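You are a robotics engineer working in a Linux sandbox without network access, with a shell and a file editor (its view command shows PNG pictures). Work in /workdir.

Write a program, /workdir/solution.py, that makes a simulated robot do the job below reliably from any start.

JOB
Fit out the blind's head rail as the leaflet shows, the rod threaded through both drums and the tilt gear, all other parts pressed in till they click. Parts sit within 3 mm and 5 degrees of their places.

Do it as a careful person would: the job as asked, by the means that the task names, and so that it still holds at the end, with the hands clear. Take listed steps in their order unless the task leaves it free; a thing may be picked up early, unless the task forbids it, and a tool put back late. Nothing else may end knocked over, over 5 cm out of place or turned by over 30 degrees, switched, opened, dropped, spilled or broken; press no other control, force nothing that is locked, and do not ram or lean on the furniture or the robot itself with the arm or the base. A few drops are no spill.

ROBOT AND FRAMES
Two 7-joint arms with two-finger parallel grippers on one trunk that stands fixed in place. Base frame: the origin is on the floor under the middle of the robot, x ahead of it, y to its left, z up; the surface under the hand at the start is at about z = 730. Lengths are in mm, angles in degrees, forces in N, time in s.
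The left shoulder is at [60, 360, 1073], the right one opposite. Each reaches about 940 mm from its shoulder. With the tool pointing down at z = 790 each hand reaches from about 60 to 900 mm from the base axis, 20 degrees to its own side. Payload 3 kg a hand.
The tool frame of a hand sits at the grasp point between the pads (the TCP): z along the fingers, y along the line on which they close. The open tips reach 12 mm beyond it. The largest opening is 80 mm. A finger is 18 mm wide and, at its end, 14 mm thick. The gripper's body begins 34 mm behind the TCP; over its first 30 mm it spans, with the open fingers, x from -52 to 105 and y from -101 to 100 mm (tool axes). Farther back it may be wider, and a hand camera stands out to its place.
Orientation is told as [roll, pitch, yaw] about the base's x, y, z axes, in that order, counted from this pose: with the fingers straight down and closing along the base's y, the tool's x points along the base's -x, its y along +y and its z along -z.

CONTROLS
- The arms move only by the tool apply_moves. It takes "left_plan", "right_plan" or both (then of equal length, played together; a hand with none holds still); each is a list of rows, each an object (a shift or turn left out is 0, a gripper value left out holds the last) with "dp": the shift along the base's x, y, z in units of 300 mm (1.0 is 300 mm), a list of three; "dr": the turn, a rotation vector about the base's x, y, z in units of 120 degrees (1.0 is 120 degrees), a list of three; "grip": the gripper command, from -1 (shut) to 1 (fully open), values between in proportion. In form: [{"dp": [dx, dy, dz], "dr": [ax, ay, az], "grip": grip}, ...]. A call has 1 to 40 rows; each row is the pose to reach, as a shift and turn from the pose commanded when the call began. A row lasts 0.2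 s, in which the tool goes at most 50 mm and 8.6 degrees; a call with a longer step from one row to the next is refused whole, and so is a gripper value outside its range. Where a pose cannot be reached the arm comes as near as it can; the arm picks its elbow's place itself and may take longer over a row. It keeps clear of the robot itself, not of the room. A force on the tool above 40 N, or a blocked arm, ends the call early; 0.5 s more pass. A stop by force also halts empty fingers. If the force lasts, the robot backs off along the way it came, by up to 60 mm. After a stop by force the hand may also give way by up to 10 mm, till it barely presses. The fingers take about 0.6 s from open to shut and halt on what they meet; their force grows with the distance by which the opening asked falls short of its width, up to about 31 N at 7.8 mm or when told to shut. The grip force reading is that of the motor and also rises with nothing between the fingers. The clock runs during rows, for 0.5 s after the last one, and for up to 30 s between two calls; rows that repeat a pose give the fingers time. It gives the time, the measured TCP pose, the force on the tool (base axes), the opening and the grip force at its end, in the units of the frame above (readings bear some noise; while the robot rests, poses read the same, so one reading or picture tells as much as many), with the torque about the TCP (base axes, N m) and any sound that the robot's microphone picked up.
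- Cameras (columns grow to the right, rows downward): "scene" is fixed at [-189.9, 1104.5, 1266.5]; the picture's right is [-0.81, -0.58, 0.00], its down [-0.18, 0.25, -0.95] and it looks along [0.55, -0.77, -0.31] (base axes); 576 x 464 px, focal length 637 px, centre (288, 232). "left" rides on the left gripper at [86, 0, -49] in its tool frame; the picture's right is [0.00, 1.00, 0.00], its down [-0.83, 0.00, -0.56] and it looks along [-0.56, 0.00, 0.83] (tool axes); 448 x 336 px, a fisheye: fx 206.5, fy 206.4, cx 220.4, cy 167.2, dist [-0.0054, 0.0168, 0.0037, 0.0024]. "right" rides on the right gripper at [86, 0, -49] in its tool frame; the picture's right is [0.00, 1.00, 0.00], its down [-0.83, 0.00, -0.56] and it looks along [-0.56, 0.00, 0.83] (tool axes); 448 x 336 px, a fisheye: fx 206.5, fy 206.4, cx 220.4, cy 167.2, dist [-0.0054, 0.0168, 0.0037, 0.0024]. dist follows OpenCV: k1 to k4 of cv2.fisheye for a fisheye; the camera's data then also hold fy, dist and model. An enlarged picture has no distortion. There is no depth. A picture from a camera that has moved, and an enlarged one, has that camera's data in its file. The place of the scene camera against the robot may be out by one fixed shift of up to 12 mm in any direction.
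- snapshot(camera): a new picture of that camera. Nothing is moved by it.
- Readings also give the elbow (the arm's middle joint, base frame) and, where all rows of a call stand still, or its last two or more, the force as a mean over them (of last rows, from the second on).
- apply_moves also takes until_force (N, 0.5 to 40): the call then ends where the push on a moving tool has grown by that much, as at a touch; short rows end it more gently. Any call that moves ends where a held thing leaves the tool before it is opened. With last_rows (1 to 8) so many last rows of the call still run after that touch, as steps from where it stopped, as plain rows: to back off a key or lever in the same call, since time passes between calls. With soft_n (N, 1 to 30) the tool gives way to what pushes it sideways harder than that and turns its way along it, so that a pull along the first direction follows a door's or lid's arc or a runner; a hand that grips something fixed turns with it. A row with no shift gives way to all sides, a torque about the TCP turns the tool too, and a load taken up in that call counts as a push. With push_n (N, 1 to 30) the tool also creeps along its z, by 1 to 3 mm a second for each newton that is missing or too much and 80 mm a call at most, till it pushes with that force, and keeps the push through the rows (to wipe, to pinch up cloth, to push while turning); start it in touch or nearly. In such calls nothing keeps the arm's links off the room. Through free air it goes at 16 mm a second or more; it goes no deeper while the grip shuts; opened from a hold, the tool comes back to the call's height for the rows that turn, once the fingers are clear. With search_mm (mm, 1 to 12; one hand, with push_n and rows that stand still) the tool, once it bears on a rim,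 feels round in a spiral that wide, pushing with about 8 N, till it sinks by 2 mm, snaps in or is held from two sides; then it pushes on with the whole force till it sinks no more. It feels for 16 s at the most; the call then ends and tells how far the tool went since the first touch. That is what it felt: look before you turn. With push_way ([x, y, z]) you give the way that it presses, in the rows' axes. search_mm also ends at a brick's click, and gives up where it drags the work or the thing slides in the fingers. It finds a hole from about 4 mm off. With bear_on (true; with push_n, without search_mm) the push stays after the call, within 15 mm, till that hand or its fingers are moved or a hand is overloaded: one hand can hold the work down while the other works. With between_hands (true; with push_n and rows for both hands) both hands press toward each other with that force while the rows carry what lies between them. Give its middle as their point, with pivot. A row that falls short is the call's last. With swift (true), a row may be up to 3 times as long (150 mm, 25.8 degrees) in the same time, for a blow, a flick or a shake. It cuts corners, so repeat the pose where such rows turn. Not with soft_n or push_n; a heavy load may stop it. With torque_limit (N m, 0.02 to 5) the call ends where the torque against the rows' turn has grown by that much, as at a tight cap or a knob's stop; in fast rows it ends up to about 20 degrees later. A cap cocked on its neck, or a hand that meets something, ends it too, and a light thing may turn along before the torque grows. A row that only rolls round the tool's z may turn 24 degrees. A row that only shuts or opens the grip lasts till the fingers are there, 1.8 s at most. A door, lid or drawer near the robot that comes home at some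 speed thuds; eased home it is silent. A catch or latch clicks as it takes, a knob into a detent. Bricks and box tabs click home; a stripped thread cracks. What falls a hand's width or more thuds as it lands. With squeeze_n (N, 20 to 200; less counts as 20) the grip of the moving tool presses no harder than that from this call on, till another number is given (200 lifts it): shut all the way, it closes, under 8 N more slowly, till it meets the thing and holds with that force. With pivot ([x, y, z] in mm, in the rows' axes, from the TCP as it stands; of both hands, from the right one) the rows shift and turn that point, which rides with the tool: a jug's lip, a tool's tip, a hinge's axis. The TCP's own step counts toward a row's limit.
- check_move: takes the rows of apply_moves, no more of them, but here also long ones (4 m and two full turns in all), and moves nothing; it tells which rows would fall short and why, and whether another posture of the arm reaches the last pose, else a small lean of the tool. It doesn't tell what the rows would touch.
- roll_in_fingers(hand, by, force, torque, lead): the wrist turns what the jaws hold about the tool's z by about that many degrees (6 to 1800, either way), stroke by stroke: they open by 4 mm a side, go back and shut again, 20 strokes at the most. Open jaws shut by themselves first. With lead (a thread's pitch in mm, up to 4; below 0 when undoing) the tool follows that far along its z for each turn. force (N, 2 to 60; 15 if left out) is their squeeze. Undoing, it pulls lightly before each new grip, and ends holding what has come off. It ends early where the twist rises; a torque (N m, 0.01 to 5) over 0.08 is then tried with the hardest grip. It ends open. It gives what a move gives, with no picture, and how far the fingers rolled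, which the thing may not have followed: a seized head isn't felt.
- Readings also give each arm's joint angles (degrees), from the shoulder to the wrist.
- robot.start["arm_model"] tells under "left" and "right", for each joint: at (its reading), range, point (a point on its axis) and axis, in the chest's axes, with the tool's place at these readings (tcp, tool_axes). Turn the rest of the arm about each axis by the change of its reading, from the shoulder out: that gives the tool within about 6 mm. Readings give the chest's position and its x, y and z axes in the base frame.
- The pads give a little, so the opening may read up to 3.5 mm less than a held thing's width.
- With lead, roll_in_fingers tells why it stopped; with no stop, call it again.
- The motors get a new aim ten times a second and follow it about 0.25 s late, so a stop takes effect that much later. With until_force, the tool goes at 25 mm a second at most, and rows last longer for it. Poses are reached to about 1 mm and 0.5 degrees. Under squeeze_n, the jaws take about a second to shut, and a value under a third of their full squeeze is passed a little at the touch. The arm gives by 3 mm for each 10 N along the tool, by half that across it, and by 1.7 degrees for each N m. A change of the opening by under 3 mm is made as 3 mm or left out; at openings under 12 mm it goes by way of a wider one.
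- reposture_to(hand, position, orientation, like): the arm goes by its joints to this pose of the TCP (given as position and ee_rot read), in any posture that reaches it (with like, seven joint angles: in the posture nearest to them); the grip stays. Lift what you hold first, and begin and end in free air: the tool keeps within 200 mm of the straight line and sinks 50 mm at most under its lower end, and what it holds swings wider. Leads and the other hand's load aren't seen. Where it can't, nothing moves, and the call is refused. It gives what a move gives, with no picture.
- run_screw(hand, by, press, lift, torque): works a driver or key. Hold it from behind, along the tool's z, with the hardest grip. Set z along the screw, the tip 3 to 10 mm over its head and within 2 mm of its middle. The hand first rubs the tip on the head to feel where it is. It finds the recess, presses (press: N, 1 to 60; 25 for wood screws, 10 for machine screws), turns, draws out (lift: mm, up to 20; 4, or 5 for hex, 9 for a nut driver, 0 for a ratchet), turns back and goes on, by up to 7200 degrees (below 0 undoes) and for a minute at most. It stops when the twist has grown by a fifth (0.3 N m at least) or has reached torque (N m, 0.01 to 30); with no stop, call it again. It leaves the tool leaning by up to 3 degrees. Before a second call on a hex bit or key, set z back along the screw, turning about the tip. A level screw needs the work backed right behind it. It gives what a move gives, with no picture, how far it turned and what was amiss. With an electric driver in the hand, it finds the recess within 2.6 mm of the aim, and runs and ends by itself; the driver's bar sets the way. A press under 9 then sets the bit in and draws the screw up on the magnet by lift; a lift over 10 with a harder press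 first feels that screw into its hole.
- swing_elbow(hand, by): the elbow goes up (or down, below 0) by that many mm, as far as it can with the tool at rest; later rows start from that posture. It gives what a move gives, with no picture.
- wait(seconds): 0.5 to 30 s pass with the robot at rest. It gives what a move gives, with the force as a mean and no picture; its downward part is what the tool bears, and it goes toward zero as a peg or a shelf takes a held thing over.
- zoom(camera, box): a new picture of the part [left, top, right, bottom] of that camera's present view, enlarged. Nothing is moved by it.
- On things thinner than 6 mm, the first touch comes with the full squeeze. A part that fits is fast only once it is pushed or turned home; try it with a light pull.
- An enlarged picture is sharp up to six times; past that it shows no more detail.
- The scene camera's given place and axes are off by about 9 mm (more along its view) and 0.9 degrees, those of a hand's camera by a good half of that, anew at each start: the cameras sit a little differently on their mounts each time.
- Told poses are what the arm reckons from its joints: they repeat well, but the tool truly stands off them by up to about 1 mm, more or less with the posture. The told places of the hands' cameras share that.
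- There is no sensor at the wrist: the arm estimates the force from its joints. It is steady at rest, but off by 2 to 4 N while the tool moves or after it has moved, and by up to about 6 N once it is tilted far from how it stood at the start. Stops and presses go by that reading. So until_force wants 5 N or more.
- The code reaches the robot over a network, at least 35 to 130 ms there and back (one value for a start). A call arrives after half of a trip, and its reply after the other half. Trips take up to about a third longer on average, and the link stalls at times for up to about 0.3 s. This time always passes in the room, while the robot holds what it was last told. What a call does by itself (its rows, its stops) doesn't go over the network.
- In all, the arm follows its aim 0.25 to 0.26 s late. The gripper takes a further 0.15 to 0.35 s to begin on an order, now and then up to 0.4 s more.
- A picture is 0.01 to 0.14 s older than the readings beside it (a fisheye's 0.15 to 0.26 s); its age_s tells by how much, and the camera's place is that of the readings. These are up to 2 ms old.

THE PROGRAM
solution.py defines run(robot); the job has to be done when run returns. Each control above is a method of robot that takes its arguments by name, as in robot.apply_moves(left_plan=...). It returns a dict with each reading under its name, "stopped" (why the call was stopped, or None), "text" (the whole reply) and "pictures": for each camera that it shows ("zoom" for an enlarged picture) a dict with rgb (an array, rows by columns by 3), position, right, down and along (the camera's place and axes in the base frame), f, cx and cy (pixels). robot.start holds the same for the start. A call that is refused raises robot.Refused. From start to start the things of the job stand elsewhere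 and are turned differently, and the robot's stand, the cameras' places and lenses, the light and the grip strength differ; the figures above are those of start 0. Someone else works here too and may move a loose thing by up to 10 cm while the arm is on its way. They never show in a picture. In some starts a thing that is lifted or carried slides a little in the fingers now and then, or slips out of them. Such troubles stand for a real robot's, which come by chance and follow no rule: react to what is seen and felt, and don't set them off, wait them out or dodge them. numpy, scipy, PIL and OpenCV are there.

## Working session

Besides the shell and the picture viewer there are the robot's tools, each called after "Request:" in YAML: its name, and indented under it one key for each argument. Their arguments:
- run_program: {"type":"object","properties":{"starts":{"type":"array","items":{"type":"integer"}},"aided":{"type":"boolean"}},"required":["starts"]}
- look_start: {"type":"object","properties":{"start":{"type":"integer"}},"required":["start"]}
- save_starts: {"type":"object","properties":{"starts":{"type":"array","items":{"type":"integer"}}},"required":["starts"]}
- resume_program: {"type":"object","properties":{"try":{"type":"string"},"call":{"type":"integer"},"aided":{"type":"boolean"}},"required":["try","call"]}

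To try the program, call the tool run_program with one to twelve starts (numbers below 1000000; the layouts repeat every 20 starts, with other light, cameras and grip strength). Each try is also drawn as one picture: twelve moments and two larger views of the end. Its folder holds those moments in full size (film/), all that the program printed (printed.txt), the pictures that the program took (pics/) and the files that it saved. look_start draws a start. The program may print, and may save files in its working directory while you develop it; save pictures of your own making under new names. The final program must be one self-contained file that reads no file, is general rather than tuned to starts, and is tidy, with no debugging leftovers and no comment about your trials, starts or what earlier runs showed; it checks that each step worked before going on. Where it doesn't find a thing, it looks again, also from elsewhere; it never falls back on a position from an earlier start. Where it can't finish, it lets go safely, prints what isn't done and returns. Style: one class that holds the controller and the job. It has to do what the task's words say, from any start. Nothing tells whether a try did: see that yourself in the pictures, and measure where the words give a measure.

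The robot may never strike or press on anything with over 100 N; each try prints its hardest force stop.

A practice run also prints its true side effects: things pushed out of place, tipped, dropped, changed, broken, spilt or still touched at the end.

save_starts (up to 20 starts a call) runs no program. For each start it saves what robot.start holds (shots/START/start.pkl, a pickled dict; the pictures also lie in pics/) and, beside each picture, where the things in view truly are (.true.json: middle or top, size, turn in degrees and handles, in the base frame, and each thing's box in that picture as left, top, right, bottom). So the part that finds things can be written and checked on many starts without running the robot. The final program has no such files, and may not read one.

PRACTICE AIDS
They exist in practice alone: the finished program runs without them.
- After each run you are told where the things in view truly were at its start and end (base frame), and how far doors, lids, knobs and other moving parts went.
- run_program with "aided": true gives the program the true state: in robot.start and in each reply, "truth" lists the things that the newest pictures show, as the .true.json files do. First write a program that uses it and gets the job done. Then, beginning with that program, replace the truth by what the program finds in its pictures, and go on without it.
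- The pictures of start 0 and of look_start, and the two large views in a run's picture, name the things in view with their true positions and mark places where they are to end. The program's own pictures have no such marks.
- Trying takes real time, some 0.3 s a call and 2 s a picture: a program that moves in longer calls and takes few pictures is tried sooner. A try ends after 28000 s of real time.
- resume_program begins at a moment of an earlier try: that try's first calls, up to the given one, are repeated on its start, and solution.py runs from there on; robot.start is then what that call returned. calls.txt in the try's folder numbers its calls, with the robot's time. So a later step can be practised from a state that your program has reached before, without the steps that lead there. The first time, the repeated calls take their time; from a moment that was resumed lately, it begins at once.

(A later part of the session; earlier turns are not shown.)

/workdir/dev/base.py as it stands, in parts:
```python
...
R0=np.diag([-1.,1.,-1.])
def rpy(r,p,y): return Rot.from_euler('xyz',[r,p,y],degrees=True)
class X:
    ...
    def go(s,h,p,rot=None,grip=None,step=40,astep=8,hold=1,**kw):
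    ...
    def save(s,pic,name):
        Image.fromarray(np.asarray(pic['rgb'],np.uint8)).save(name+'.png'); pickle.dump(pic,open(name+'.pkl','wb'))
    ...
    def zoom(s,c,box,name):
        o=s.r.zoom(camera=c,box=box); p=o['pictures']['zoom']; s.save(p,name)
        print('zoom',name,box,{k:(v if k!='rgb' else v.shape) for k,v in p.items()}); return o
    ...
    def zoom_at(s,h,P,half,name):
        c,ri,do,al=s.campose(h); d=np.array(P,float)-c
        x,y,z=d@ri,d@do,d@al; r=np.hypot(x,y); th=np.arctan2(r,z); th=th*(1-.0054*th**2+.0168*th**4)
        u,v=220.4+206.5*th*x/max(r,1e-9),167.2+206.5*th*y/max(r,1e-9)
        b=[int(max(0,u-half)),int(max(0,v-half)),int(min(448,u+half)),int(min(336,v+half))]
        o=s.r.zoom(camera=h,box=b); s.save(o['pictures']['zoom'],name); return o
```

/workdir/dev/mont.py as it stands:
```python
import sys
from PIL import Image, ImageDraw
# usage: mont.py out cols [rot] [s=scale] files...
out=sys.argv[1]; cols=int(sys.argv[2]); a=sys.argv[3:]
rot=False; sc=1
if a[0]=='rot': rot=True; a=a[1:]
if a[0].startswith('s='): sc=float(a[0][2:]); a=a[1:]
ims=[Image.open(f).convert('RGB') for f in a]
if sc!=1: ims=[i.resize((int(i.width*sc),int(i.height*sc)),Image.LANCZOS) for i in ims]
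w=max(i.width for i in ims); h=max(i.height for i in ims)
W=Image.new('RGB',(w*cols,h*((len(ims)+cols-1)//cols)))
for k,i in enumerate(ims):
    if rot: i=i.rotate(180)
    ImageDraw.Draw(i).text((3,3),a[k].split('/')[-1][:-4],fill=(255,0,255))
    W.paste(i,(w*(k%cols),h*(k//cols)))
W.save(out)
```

View /tmp/a.png

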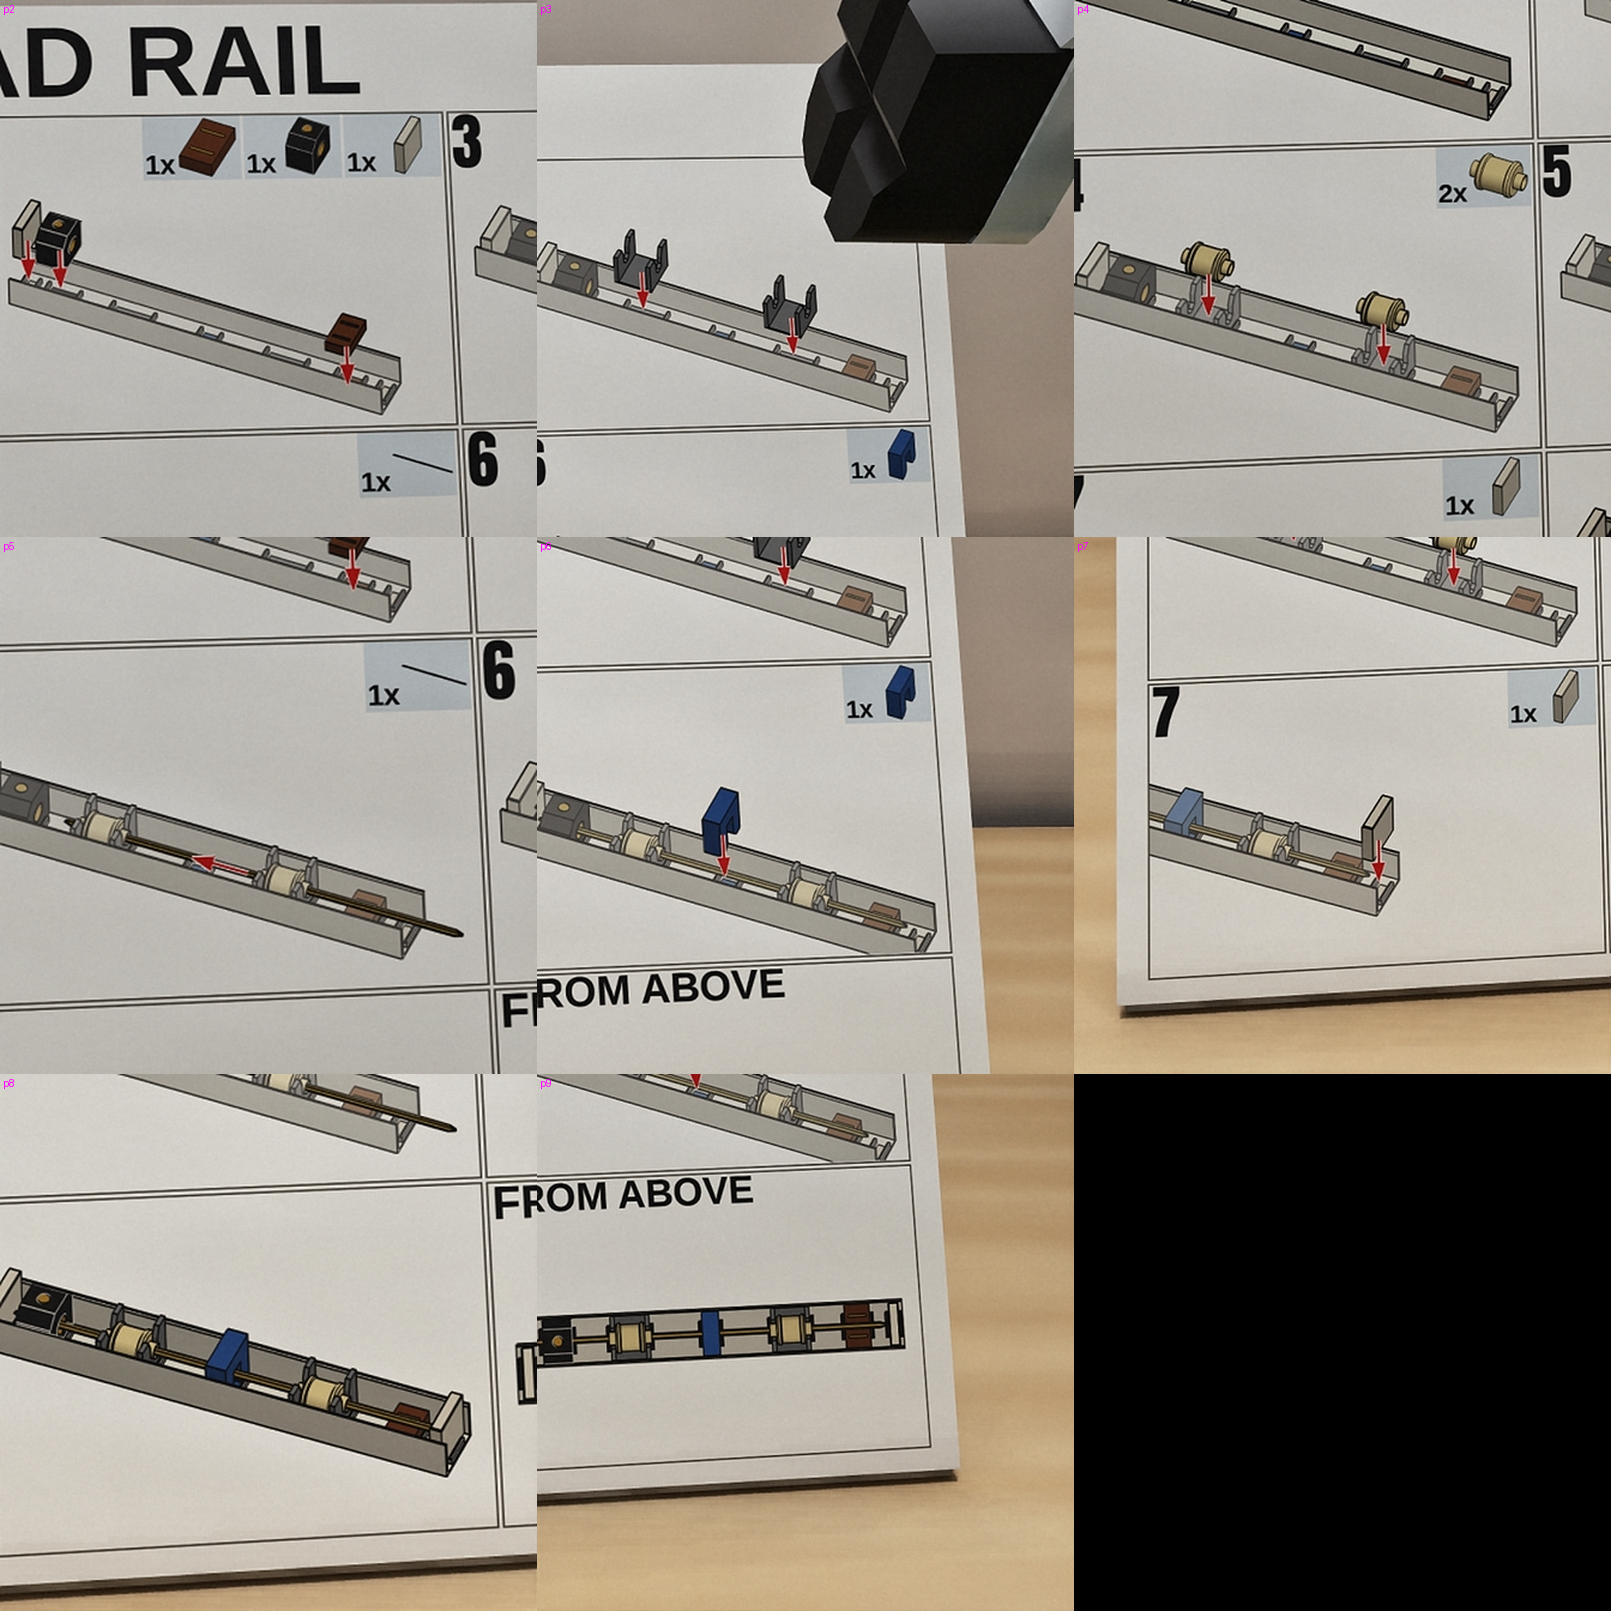

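View /tmp/b.png

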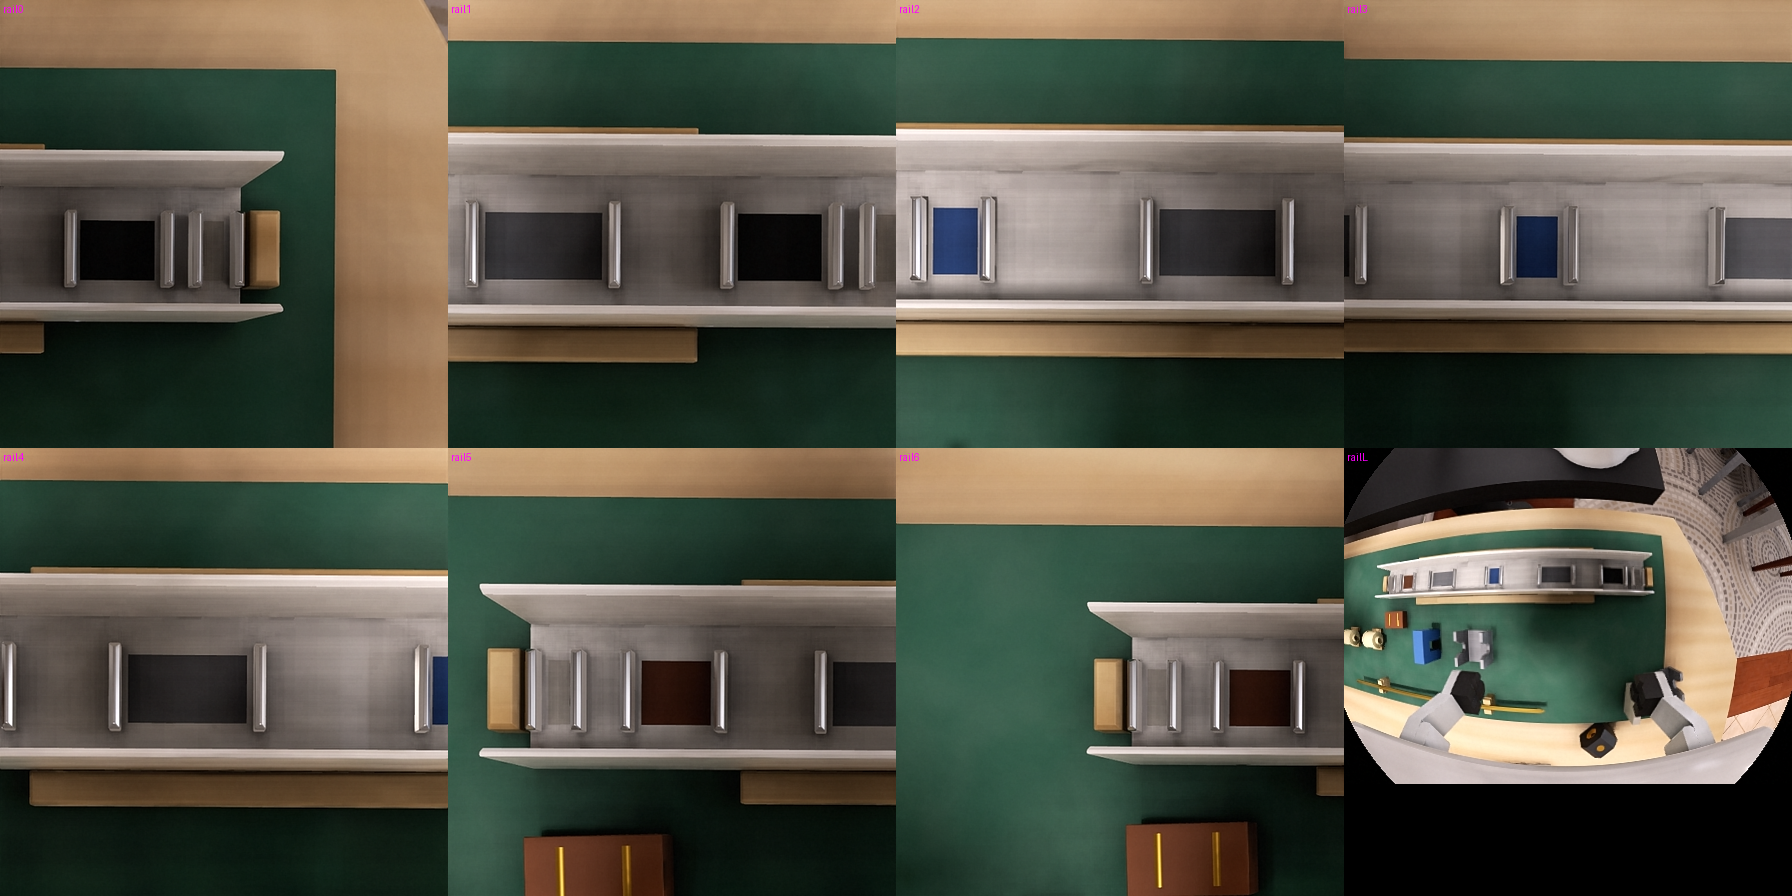

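View /tmp/c.png

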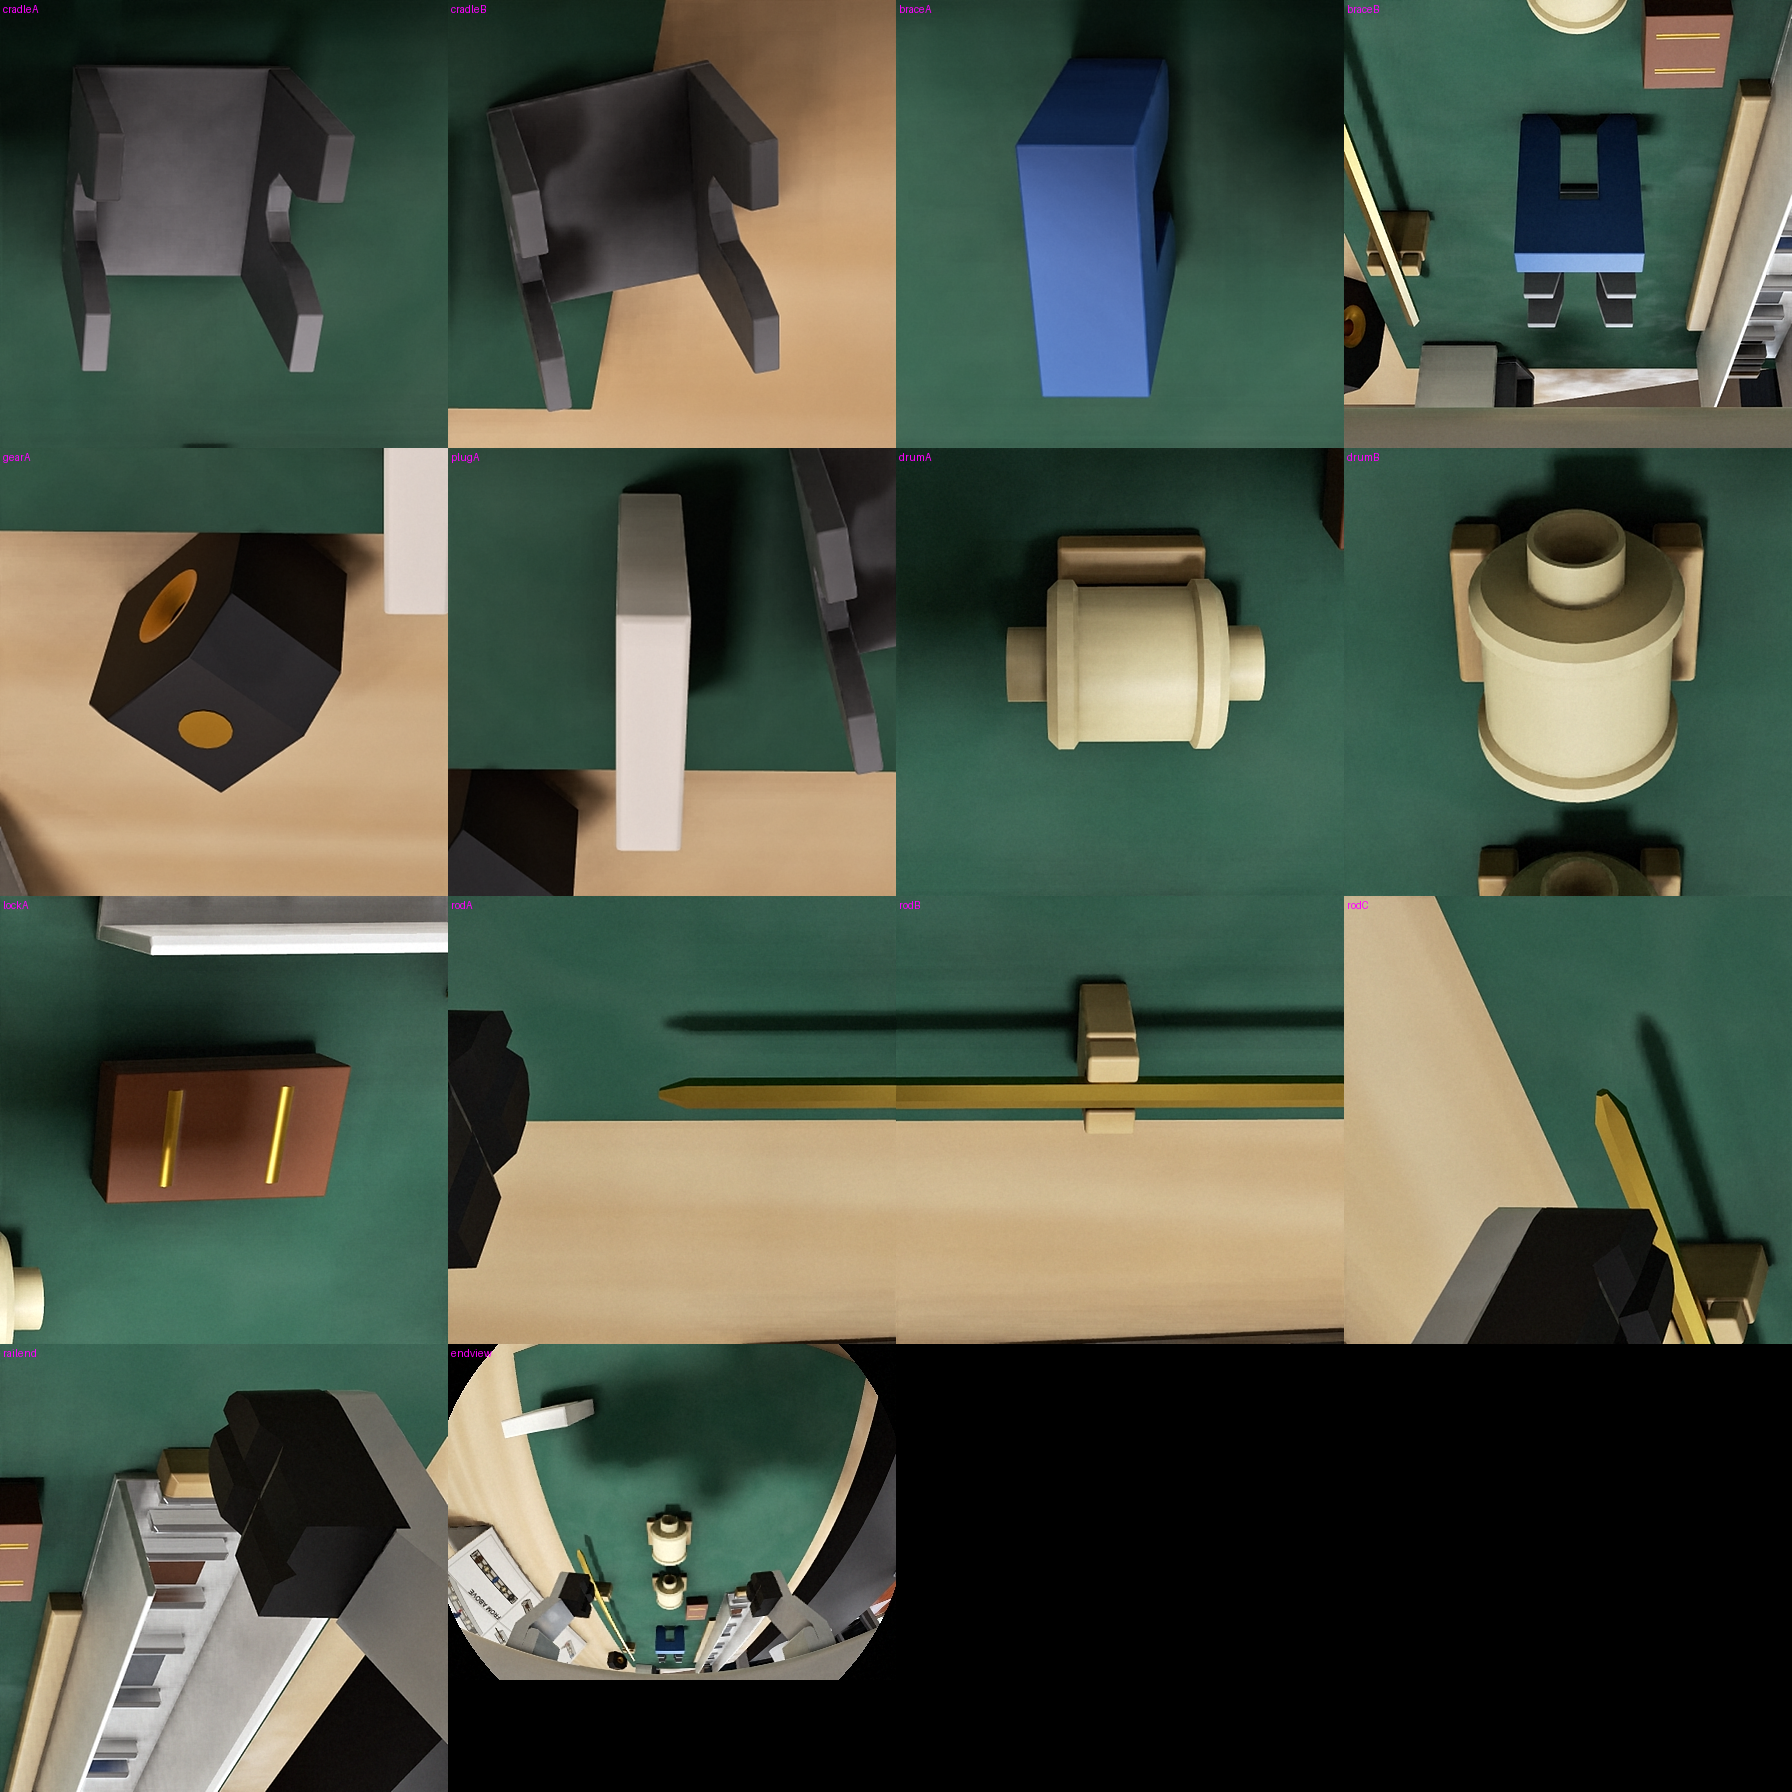

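```bash
cd /workdir; python3 -c "
import numpy, scipy, cv2, PIL; print(numpy.__version__, scipy.__version__, cv2.__version__, PIL.__version__)
import importlib
for m in ['torch','sklearn','numba','matplotlib','mujoco','skimage']:
    try: importlib.import_module(m); print(m,'yes')
    except Exception as e: print(m,'no')
"; which gcc g++ cc
cat > dev/ortho.py <<'EOF'
import numpy as np, cv2, pickle
def proj(pic,P):
    d=np.asarray(P,float)-pic['position']
    x,y,z=d@pic['right'],d@pic['down'],d@pic['along']
    if 'dist' in pic:
        r=np.hypot(x,y); th=np.arctan2(r,z); k=pic['dist']
        t=th*(1+k[0]*th**2+k[1]*th**4+k[2]*th**6+k[3]*th**8)/np.maximum(r,1e-9)
        return np.stack([pic['cx']+pic['f']*t*x,pic['cy']+pic['fy']*t*y],-1)
    return np.stack([pic['cx']+pic['f']*x/z,pic['cy']+pic['f']*y/z],-1)
def ortho(pic,o,u,v,ur,vr,s,grid=10):
    U,V=np.meshgrid(np.arange(ur[0],ur[1],1/s),np.arange(vr[0],vr[1],1/s))
    P=np.array(o,float)+U[...,None]*np.array(u,float)+V[...,None]*np.array(v,float)
    q=proj(pic,P).astype(np.float32)-0.5
    im=cv2.remap(np.asarray(pic['rgb'],np.uint8),q[...,0],q[...,1],cv2.INTER_CUBIC)
    if grid:
        for a in range(int(np.ceil(ur[0]/grid))*grid,int(ur[1]),grid):
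            X=int(round((a-ur[0])*s)); cv2.line(im,(X,0),(X,8),(255,0,255),1); cv2.putText(im,str(a),(X-10,20),0,.35,(255,0,255))
        for a in range(int(np.ceil(vr[0]/grid))*grid,int(vr[1]),grid):
            Y=int(round((a-vr[0])*s)); cv2.line(im,(0,Y),(8,Y),(255,0,255),1); cv2.putText(im,str(a),(10,Y+3),0,.35,(255,0,255))
    return im
EOF
python3 - <<'EOF'
import sys; sys.path.insert(0,'dev')
from ortho import *
from PIL import Image
ims=[]
for k,y in [(0,400),(1,330),(2,240),(3,190),(4,100),(5,20)]:
    pic=pickle.load(open(f'runs/004_start0/rail{k}.pkl','rb'))
    ims.append(ortho(pic,[340,197,750],[0,1,0],[1,0,0],(y-197-65,y-197+65),(-45,45),6))
Image.fromarray(np.vstack([np.hstack(ims[i:i+2]) for i in (0,2,4)])).save('/tmp/a.png')
EOF
```

```text
2.3.5 1.16.1 4.12.0 12.3.0
torch no
sklearn no
numba no
matplotlib no
mujoco yes
skimage no
which: no gcc in (/usr/local/sbin:/usr/local/bin:/usr/sbin:/usr/bin:/sbin:/bin)
which: no g++ in (/usr/local/sbin:/usr/local/bin:/usr/sbin:/usr/bin:/sbin:/bin)
which: no cc in (/usr/local/sbin:/usr/local/bin:/usr/sbin:/usr/bin:/sbin:/bin)
```

View /tmp/a.png

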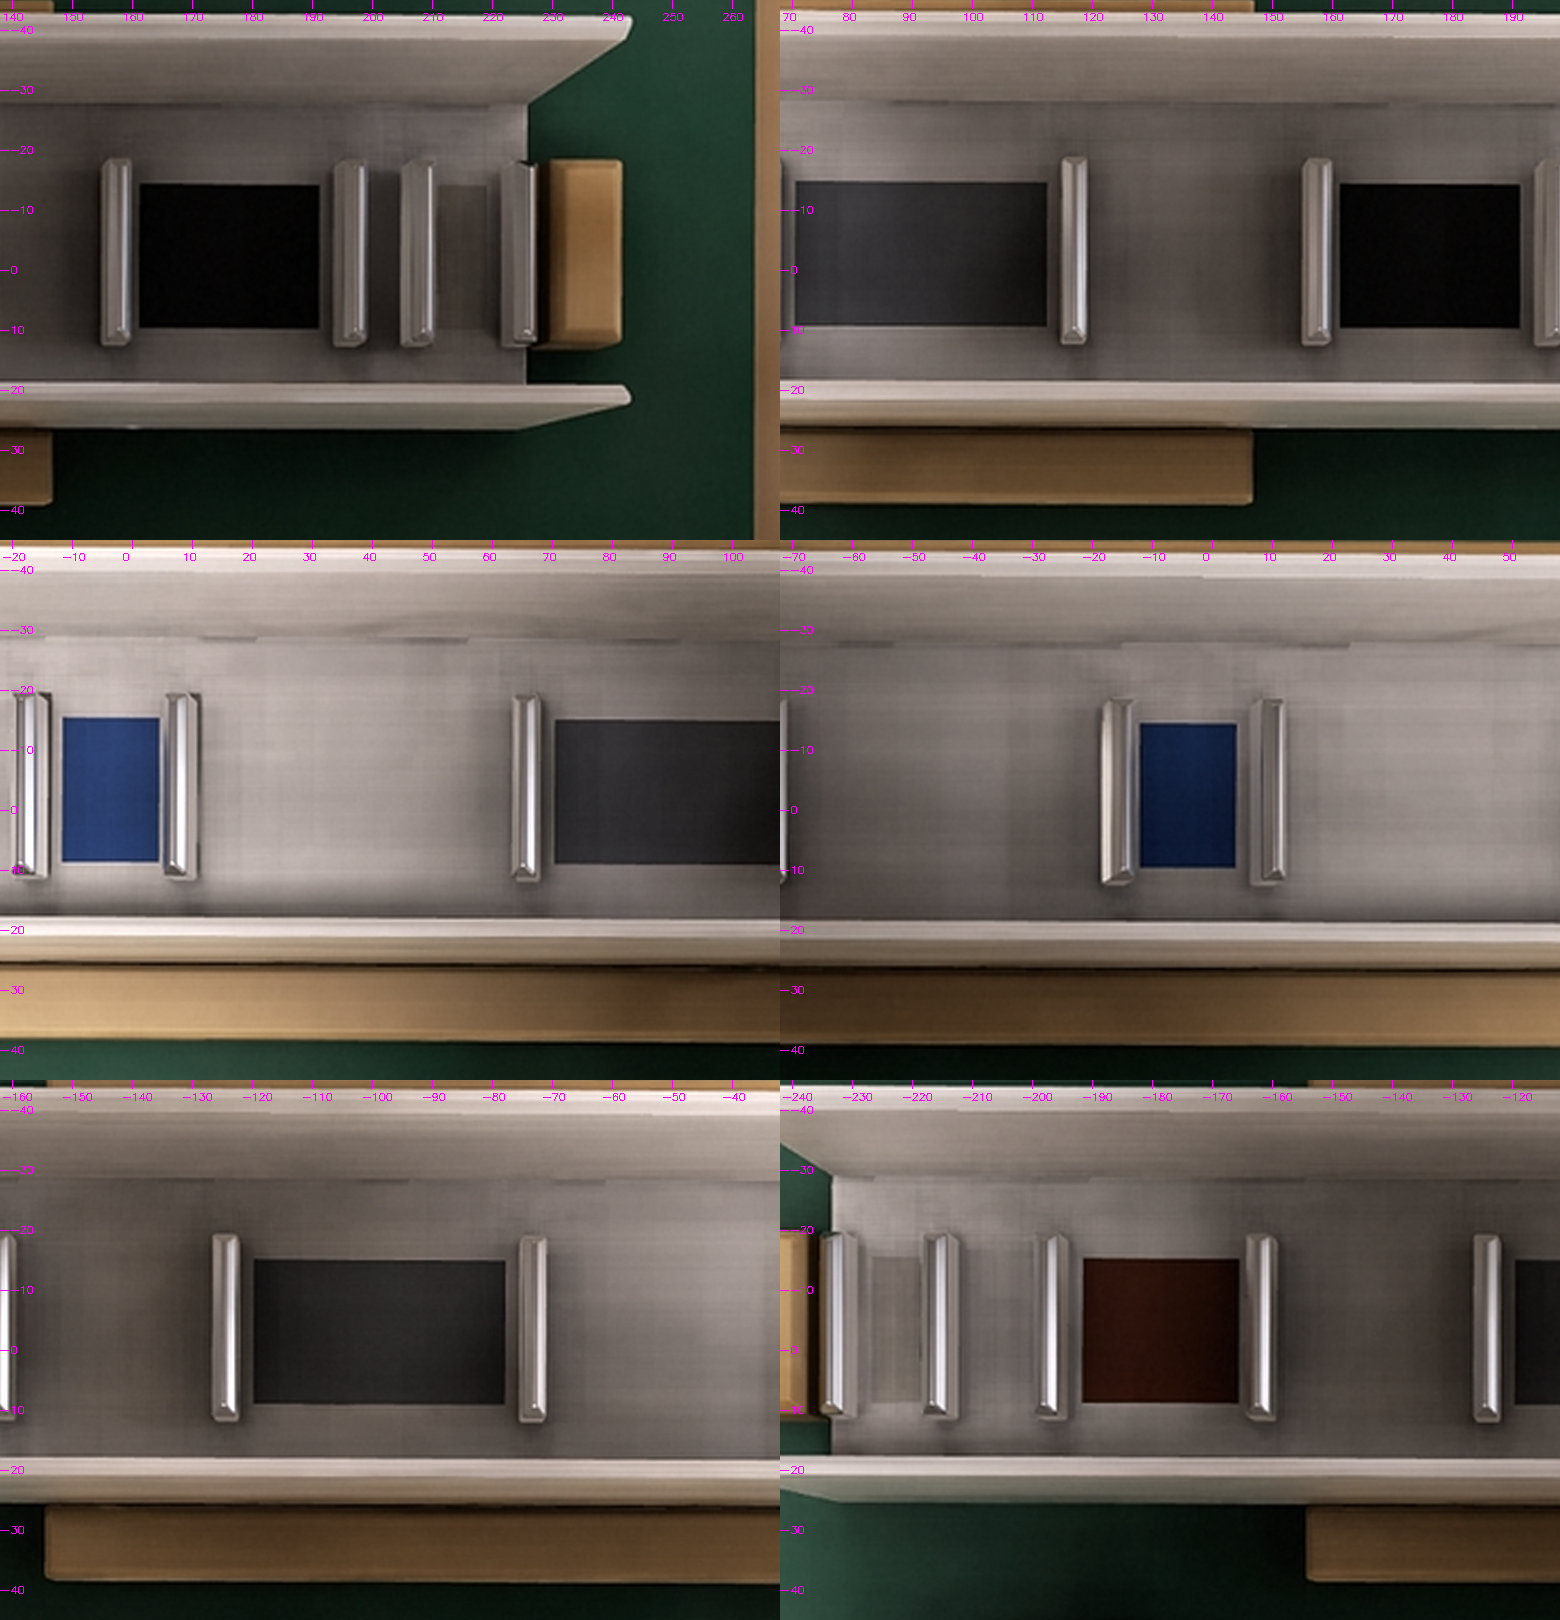

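```bash
cd /workdir; cat >> dev/base.py <<'EOF'
    def look(s,h,P,dist,az,el,roll=0):
        """camera at dist from P, looking along azimuth az, down by el"""
        rot=rpy(0,el-55.8,az); a,e=np.radians(az),np.radians(el)
        c=np.array(P,float)-dist*np.array([np.cos(a)*np.cos(e),np.sin(a)*np.cos(e),-np.sin(e)])
        p=c-rot.as_matrix()@R0@np.array([86,0,-49.])
        return s.go(h,p,rot,hold=2)
    def cam_to(s,h,c,az,el):
        rot=rpy(0,el-55.8,az)
        return s.go(h,np.array(c,float)-rot.as_matrix()@R0@np.array([86,0,-49.]),rot,hold=2)
EOF
sed -i "s/print('zoom',name,box.*; return o/return o/" dev/base.py
cat dev/base.py > solution.py; cat >> solution.py <<'EOF'
def run(robot):
    x=X(robot)
    # gripper seen from the other hand
    x.go('left',[450,200,950],rpy(0,0,0))
    x.go('right',[450,-150,1000],rpy(0,0,90))
    x.cam_to('right',[450,-100,940],90,0)
    x.zoom_at('right',[450,200,1010],110,'g_side_wide')
    x.zoom_at('right',[430,200,975],50,'g_side')
    x.go('left',[450,200,950],rpy(0,0,-90),hold=2)
    x.zoom_at('right',[450,200,1010],110,'g_front_wide')
    x.zoom_at('right',[450,200,965],40,'g_front_open')
    x.go('left',[450,200,950],grip=-0.5,hold=6)
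    x.zoom_at('right',[450,200,965],38,'g_front_20')
    x.zoom('left',[124,136,324,336],'own_20')
    x.go('left',[450,200,950],grip=-1,hold=6)
    x.zoom_at('right',[450,200,965],38,'g_front_shut')
    x.zoom('left',[124,136,324,336],'own_shut')
    x.go('left',[450,400,1000],rpy(0,0,0),grip=1)
    x.zoom('left',[74,190,184,300],'own_openL')
    x.zoom('left',[257,190,367,300],'own_openR')
    # end views
    x.cam_to('right',[448,-330,900],90,0)
    x.cam_to('right',[448,-330,800],90,0)
    x.zoom_at('right',[448,-178,766],38,'drum_end')
    x.zoom_at('right',[541,-142,769],38,'rod_end')
    x.cam_to('right',[448,-330,900],90,0)
    x.cam_to('right',[340,-250,900],90,0)
    x.cam_to('right',[340,-200,790],90,0)
    x.zoom_at('right',[340,-33,768],42,'rail_end')
    x.cam_to('right',[340,-200,900],90,0)
    x.cam_to('right',[448,-100,900],90,10)
    x.cam_to('right',[448,-70,835],90,10)
    x.zoom_at('right',[448,87,773],42,'brace_end')
    x.cam_to('right',[448,-70,950],90,10)
    x.go('right',[450,-200,1000],rpy(0,0,0))
    x.cam_to('left',[448,340,900],-90,10)
    x.cam_to('left',[448,340,810],-90,10)
    x.zoom_at('left',[448,195,770],45,'cradle_end')
    x.cam_to('left',[448,340,930],-90,10)
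    x.cam_to('left',[505,264,900],44,30)
    x.cam_to('left',[505,264,840],44,30)
    x.zoom_at('left',[605,361,755],45,'gear_face')
    x.cam_to('left',[505,264,930],44,30)
    x.cam_to('left',[300,130,900],0,20)
    x.cam_to('left',[300,130,840],0,20)
    x.zoom_at('left',[448,172,770],45,'cradle_side')
    x.zoom_at('left',[448,87,770],45,'brace_side')
    x.zoom_at('left',[409,-4,756],38,'lock_side')
    x.cam_to('left',[300,130,930],0,20)
    x.cam_to('left',[220,197,900],0,40)
    x.zoom_at('left',[340,197,755],40,'rib_side')
EOF
```

```text
(no output)
```

Request:
run_program:
  starts: [0]
  aided: true

```text
start 0: the program ran to its end; ended at 65 s after 47 calls; force stops 0; side effects: none; picture: runs/005_start0/film.png
truly, at the start (base frame, mm): tape drum middle [448.0, -68.0, 766.0], turned -90.0 degrees; tape drum middle [448.0, -153.0, 766.0], turned -90.0 degrees; tilt rod middle [541.0, 67.0, 769.0], turned -90.0 degrees; cord lock middle [409.0, -4.0, 756.0], turned -178.0 degrees; end plug middle [530.0, 407.0, 773.0], turned -90.0 degrees; drum cradle middle [512.0, 461.0, 769.0], turned 104.0 degrees; end plug middle [530.0, -273.0, 773.0], turned -90.0 degrees; drum cradle middle [448.0, 172.0, 769.0], turned -90.0 degrees; tilt gear middle [605.0, 361.0, 755.0], turned -136.0 degrees; centre brace middle [448.0, 87.0, 773.0], turned -90.0 degrees; teal work board middle [420.0, 67.0, 751.0], turned -90.0 degrees; head rail middle [340.0, 197.0, 768.0], turned -90.0 degrees; leaflet middle [788.0, 76.0, 863.0], turned -86.0 degrees
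truly, at the end (base frame, mm): tape drum middle [448.0, -68.0, 766.0], turned -90.0 degrees; tape drum middle [448.0, -153.0, 766.0], turned -90.0 degrees; tilt rod middle [541.0, 67.0, 769.0], turned -90.0 degrees; cord lock middle [409.0, -4.0, 756.0], turned -178.0 degrees; end plug middle [530.0, 407.0, 773.0], turned -90.0 degrees; drum cradle middle [512.0, 461.0, 769.0], turned 104.0 degrees; end plug middle [530.0, -273.0, 773.0], turned -90.0 degrees; drum cradle middle [448.0, 172.0, 769.0], turned -90.0 degrees; tilt gear middle [605.0, 361.0, 755.0], turned -136.0 degrees; centre brace middle [448.0, 87.0, 773.0], turned -90.0 degrees; head rail middle [340.0, 197.0, 768.0], turned -90.0 degrees; teal work board middle [420.0, 67.0, 751.0], turned -90.0 degrees
.7, 843.1] [0.3, -55.7, 89.7] [-1.3, -2.6, -0.3] None [] t 25.8 real 2.0
go right [ 448.         -241.13388137  943.58684387] -> [448.3, -241.9, 943.3] [0.3, -55.6, 89.7] [-0.4, -2.5, -1.2] None [] t 27.9 real 1.4
go right [ 340.         -161.13388137  943.58684387] -> [340.1, -161.4, 943.2] [0.3, -55.7, 89.7] [-0.1, -4.4, 0.8] None [] t 29.7 real 1.4
go right [ 340.         -111.13388137  833.58684387] -> [339.5, -111.3, 833.8] [0.3, -55.7, 89.7] [-0.2, -4.9, 0.0] None [] t 31.5 real 2.0
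go right [ 340.         -111.13388137  943.58684387] -> [339.8, -112.0, 943.6] [0.3, -55.7, 89.7] [-1.4, -3.1, 0.2] None [] t 33.4 real 1.5
go right [448.          -4.91518138 927.49322222] -> [448.2, -5.2, 927.4] [0.2, -46.1, 89.9] [-2.0, -2.6, -0.1] None [] t 35.2 real 1.5
go right [448.          25.08481862 862.49322222] -> [447.6, 24.6, 862.7] [0.2, -46.1, 89.9] [-0.5, -3.2, -0.6] None [] t 36.6 real 1.7
go right [448.          25.08481862 977.49322222] -> [447.3, 24.3, 977.8] [-0.1, -45.7, 90.0] [-0.3, -1.4, -0.9] None [] t 38.5 real 1.4
go right [ 450. -200. 1000.] -> [450.0, -200.6, 1000.0] [0.0, -0.2, -0.2] [-1.0, -0.8, -0.9] None [] t 41.9 real 2.7
go left [448.         244.91518138 927.49322222] -> [448.4, 245.3, 927.5] [-0.1, -45.6, -89.9] [0.6, 1.4, -1.2] None [] t 45.4 real 3.6
go left [448.         244.91518138 837.49322222] -> [447.9, 245.3, 837.2] [-0.1, -45.6, -89.9] [-1.1, 0.1, 0.1] None [] t 47.0 real 1.1
go left [448.         244.91518138 957.49322222] -> [448.1, 244.7, 957.9] [-0.1, -45.6, -89.9] [0.5, 0.3, -0.7] None [] t 48.9 real 1.3
go left [576.03749433 332.60011086 893.31425475] -> [576.4, 332.3, 893.1] [-0.2, -26.0, 44.1] [2.6, 4.0, 2.0] None [] t 53.4 real 3.2
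go left [576.03749433 332.60011086 833.31425475] -> [576.2, 332.6, 833.3] [-0.2, -25.9, 44.0] [4.2, 3.3, -1.2] None [] t 54.8 real 1.6
go left [576.03749433 332.60011086 923.31425475] -> [574.3, 333.4, 921.5] [-0.7, -26.0, 44.1] [4.7, 2.3, 0.1] None [] t 56.9 real 1.7
go left [398.41441451 130.         910.56423292] -> [398.3, 130.1, 910.3] [0.0, -35.7, 0.0] [2.6, 2.0, -0.5] None [] t 59.3 real 2.1
go left [398.41441451 130.         850.56423292] -> [398.6, 129.8, 850.0] [0.0, -35.7, 0.0] [3.0, 2.0, 2.2] None [] t 60.6 real 1.7
go left [398.41441451 130.         940.56423292] -> [398.8, 130.5, 940.2] [0.0, -35.7, 0.1] [3.5, 1.6, 0.0] None [] t 63.0 real 1.5
go left [316.09247955 197.         876.26741956] -> [316.2, 196.2, 875.9] [0.2, -15.7, 0.1] [2.9, 2.9, 1.4] None [] t 64.8 real 1.7
```

```bash
cd /workdir/runs/005_start0; python3 ../../dev/mont.py /tmp/a.png 4 g_side_wide.png g_side.png g_front_wide.png g_front_open.png g_front_20.png g_front_shut.png own_20.png own_shut.png own_openL.png own_openR.png
python3 ../../dev/mont.py /tmp/b.png 4 rot drum_end.png rod_end.png rail_end.png brace_end.png cradle_end.png gear_face.png cradle_side.png brace_side.png lock_side.png rib_side.png
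```

```text
(no output)
```

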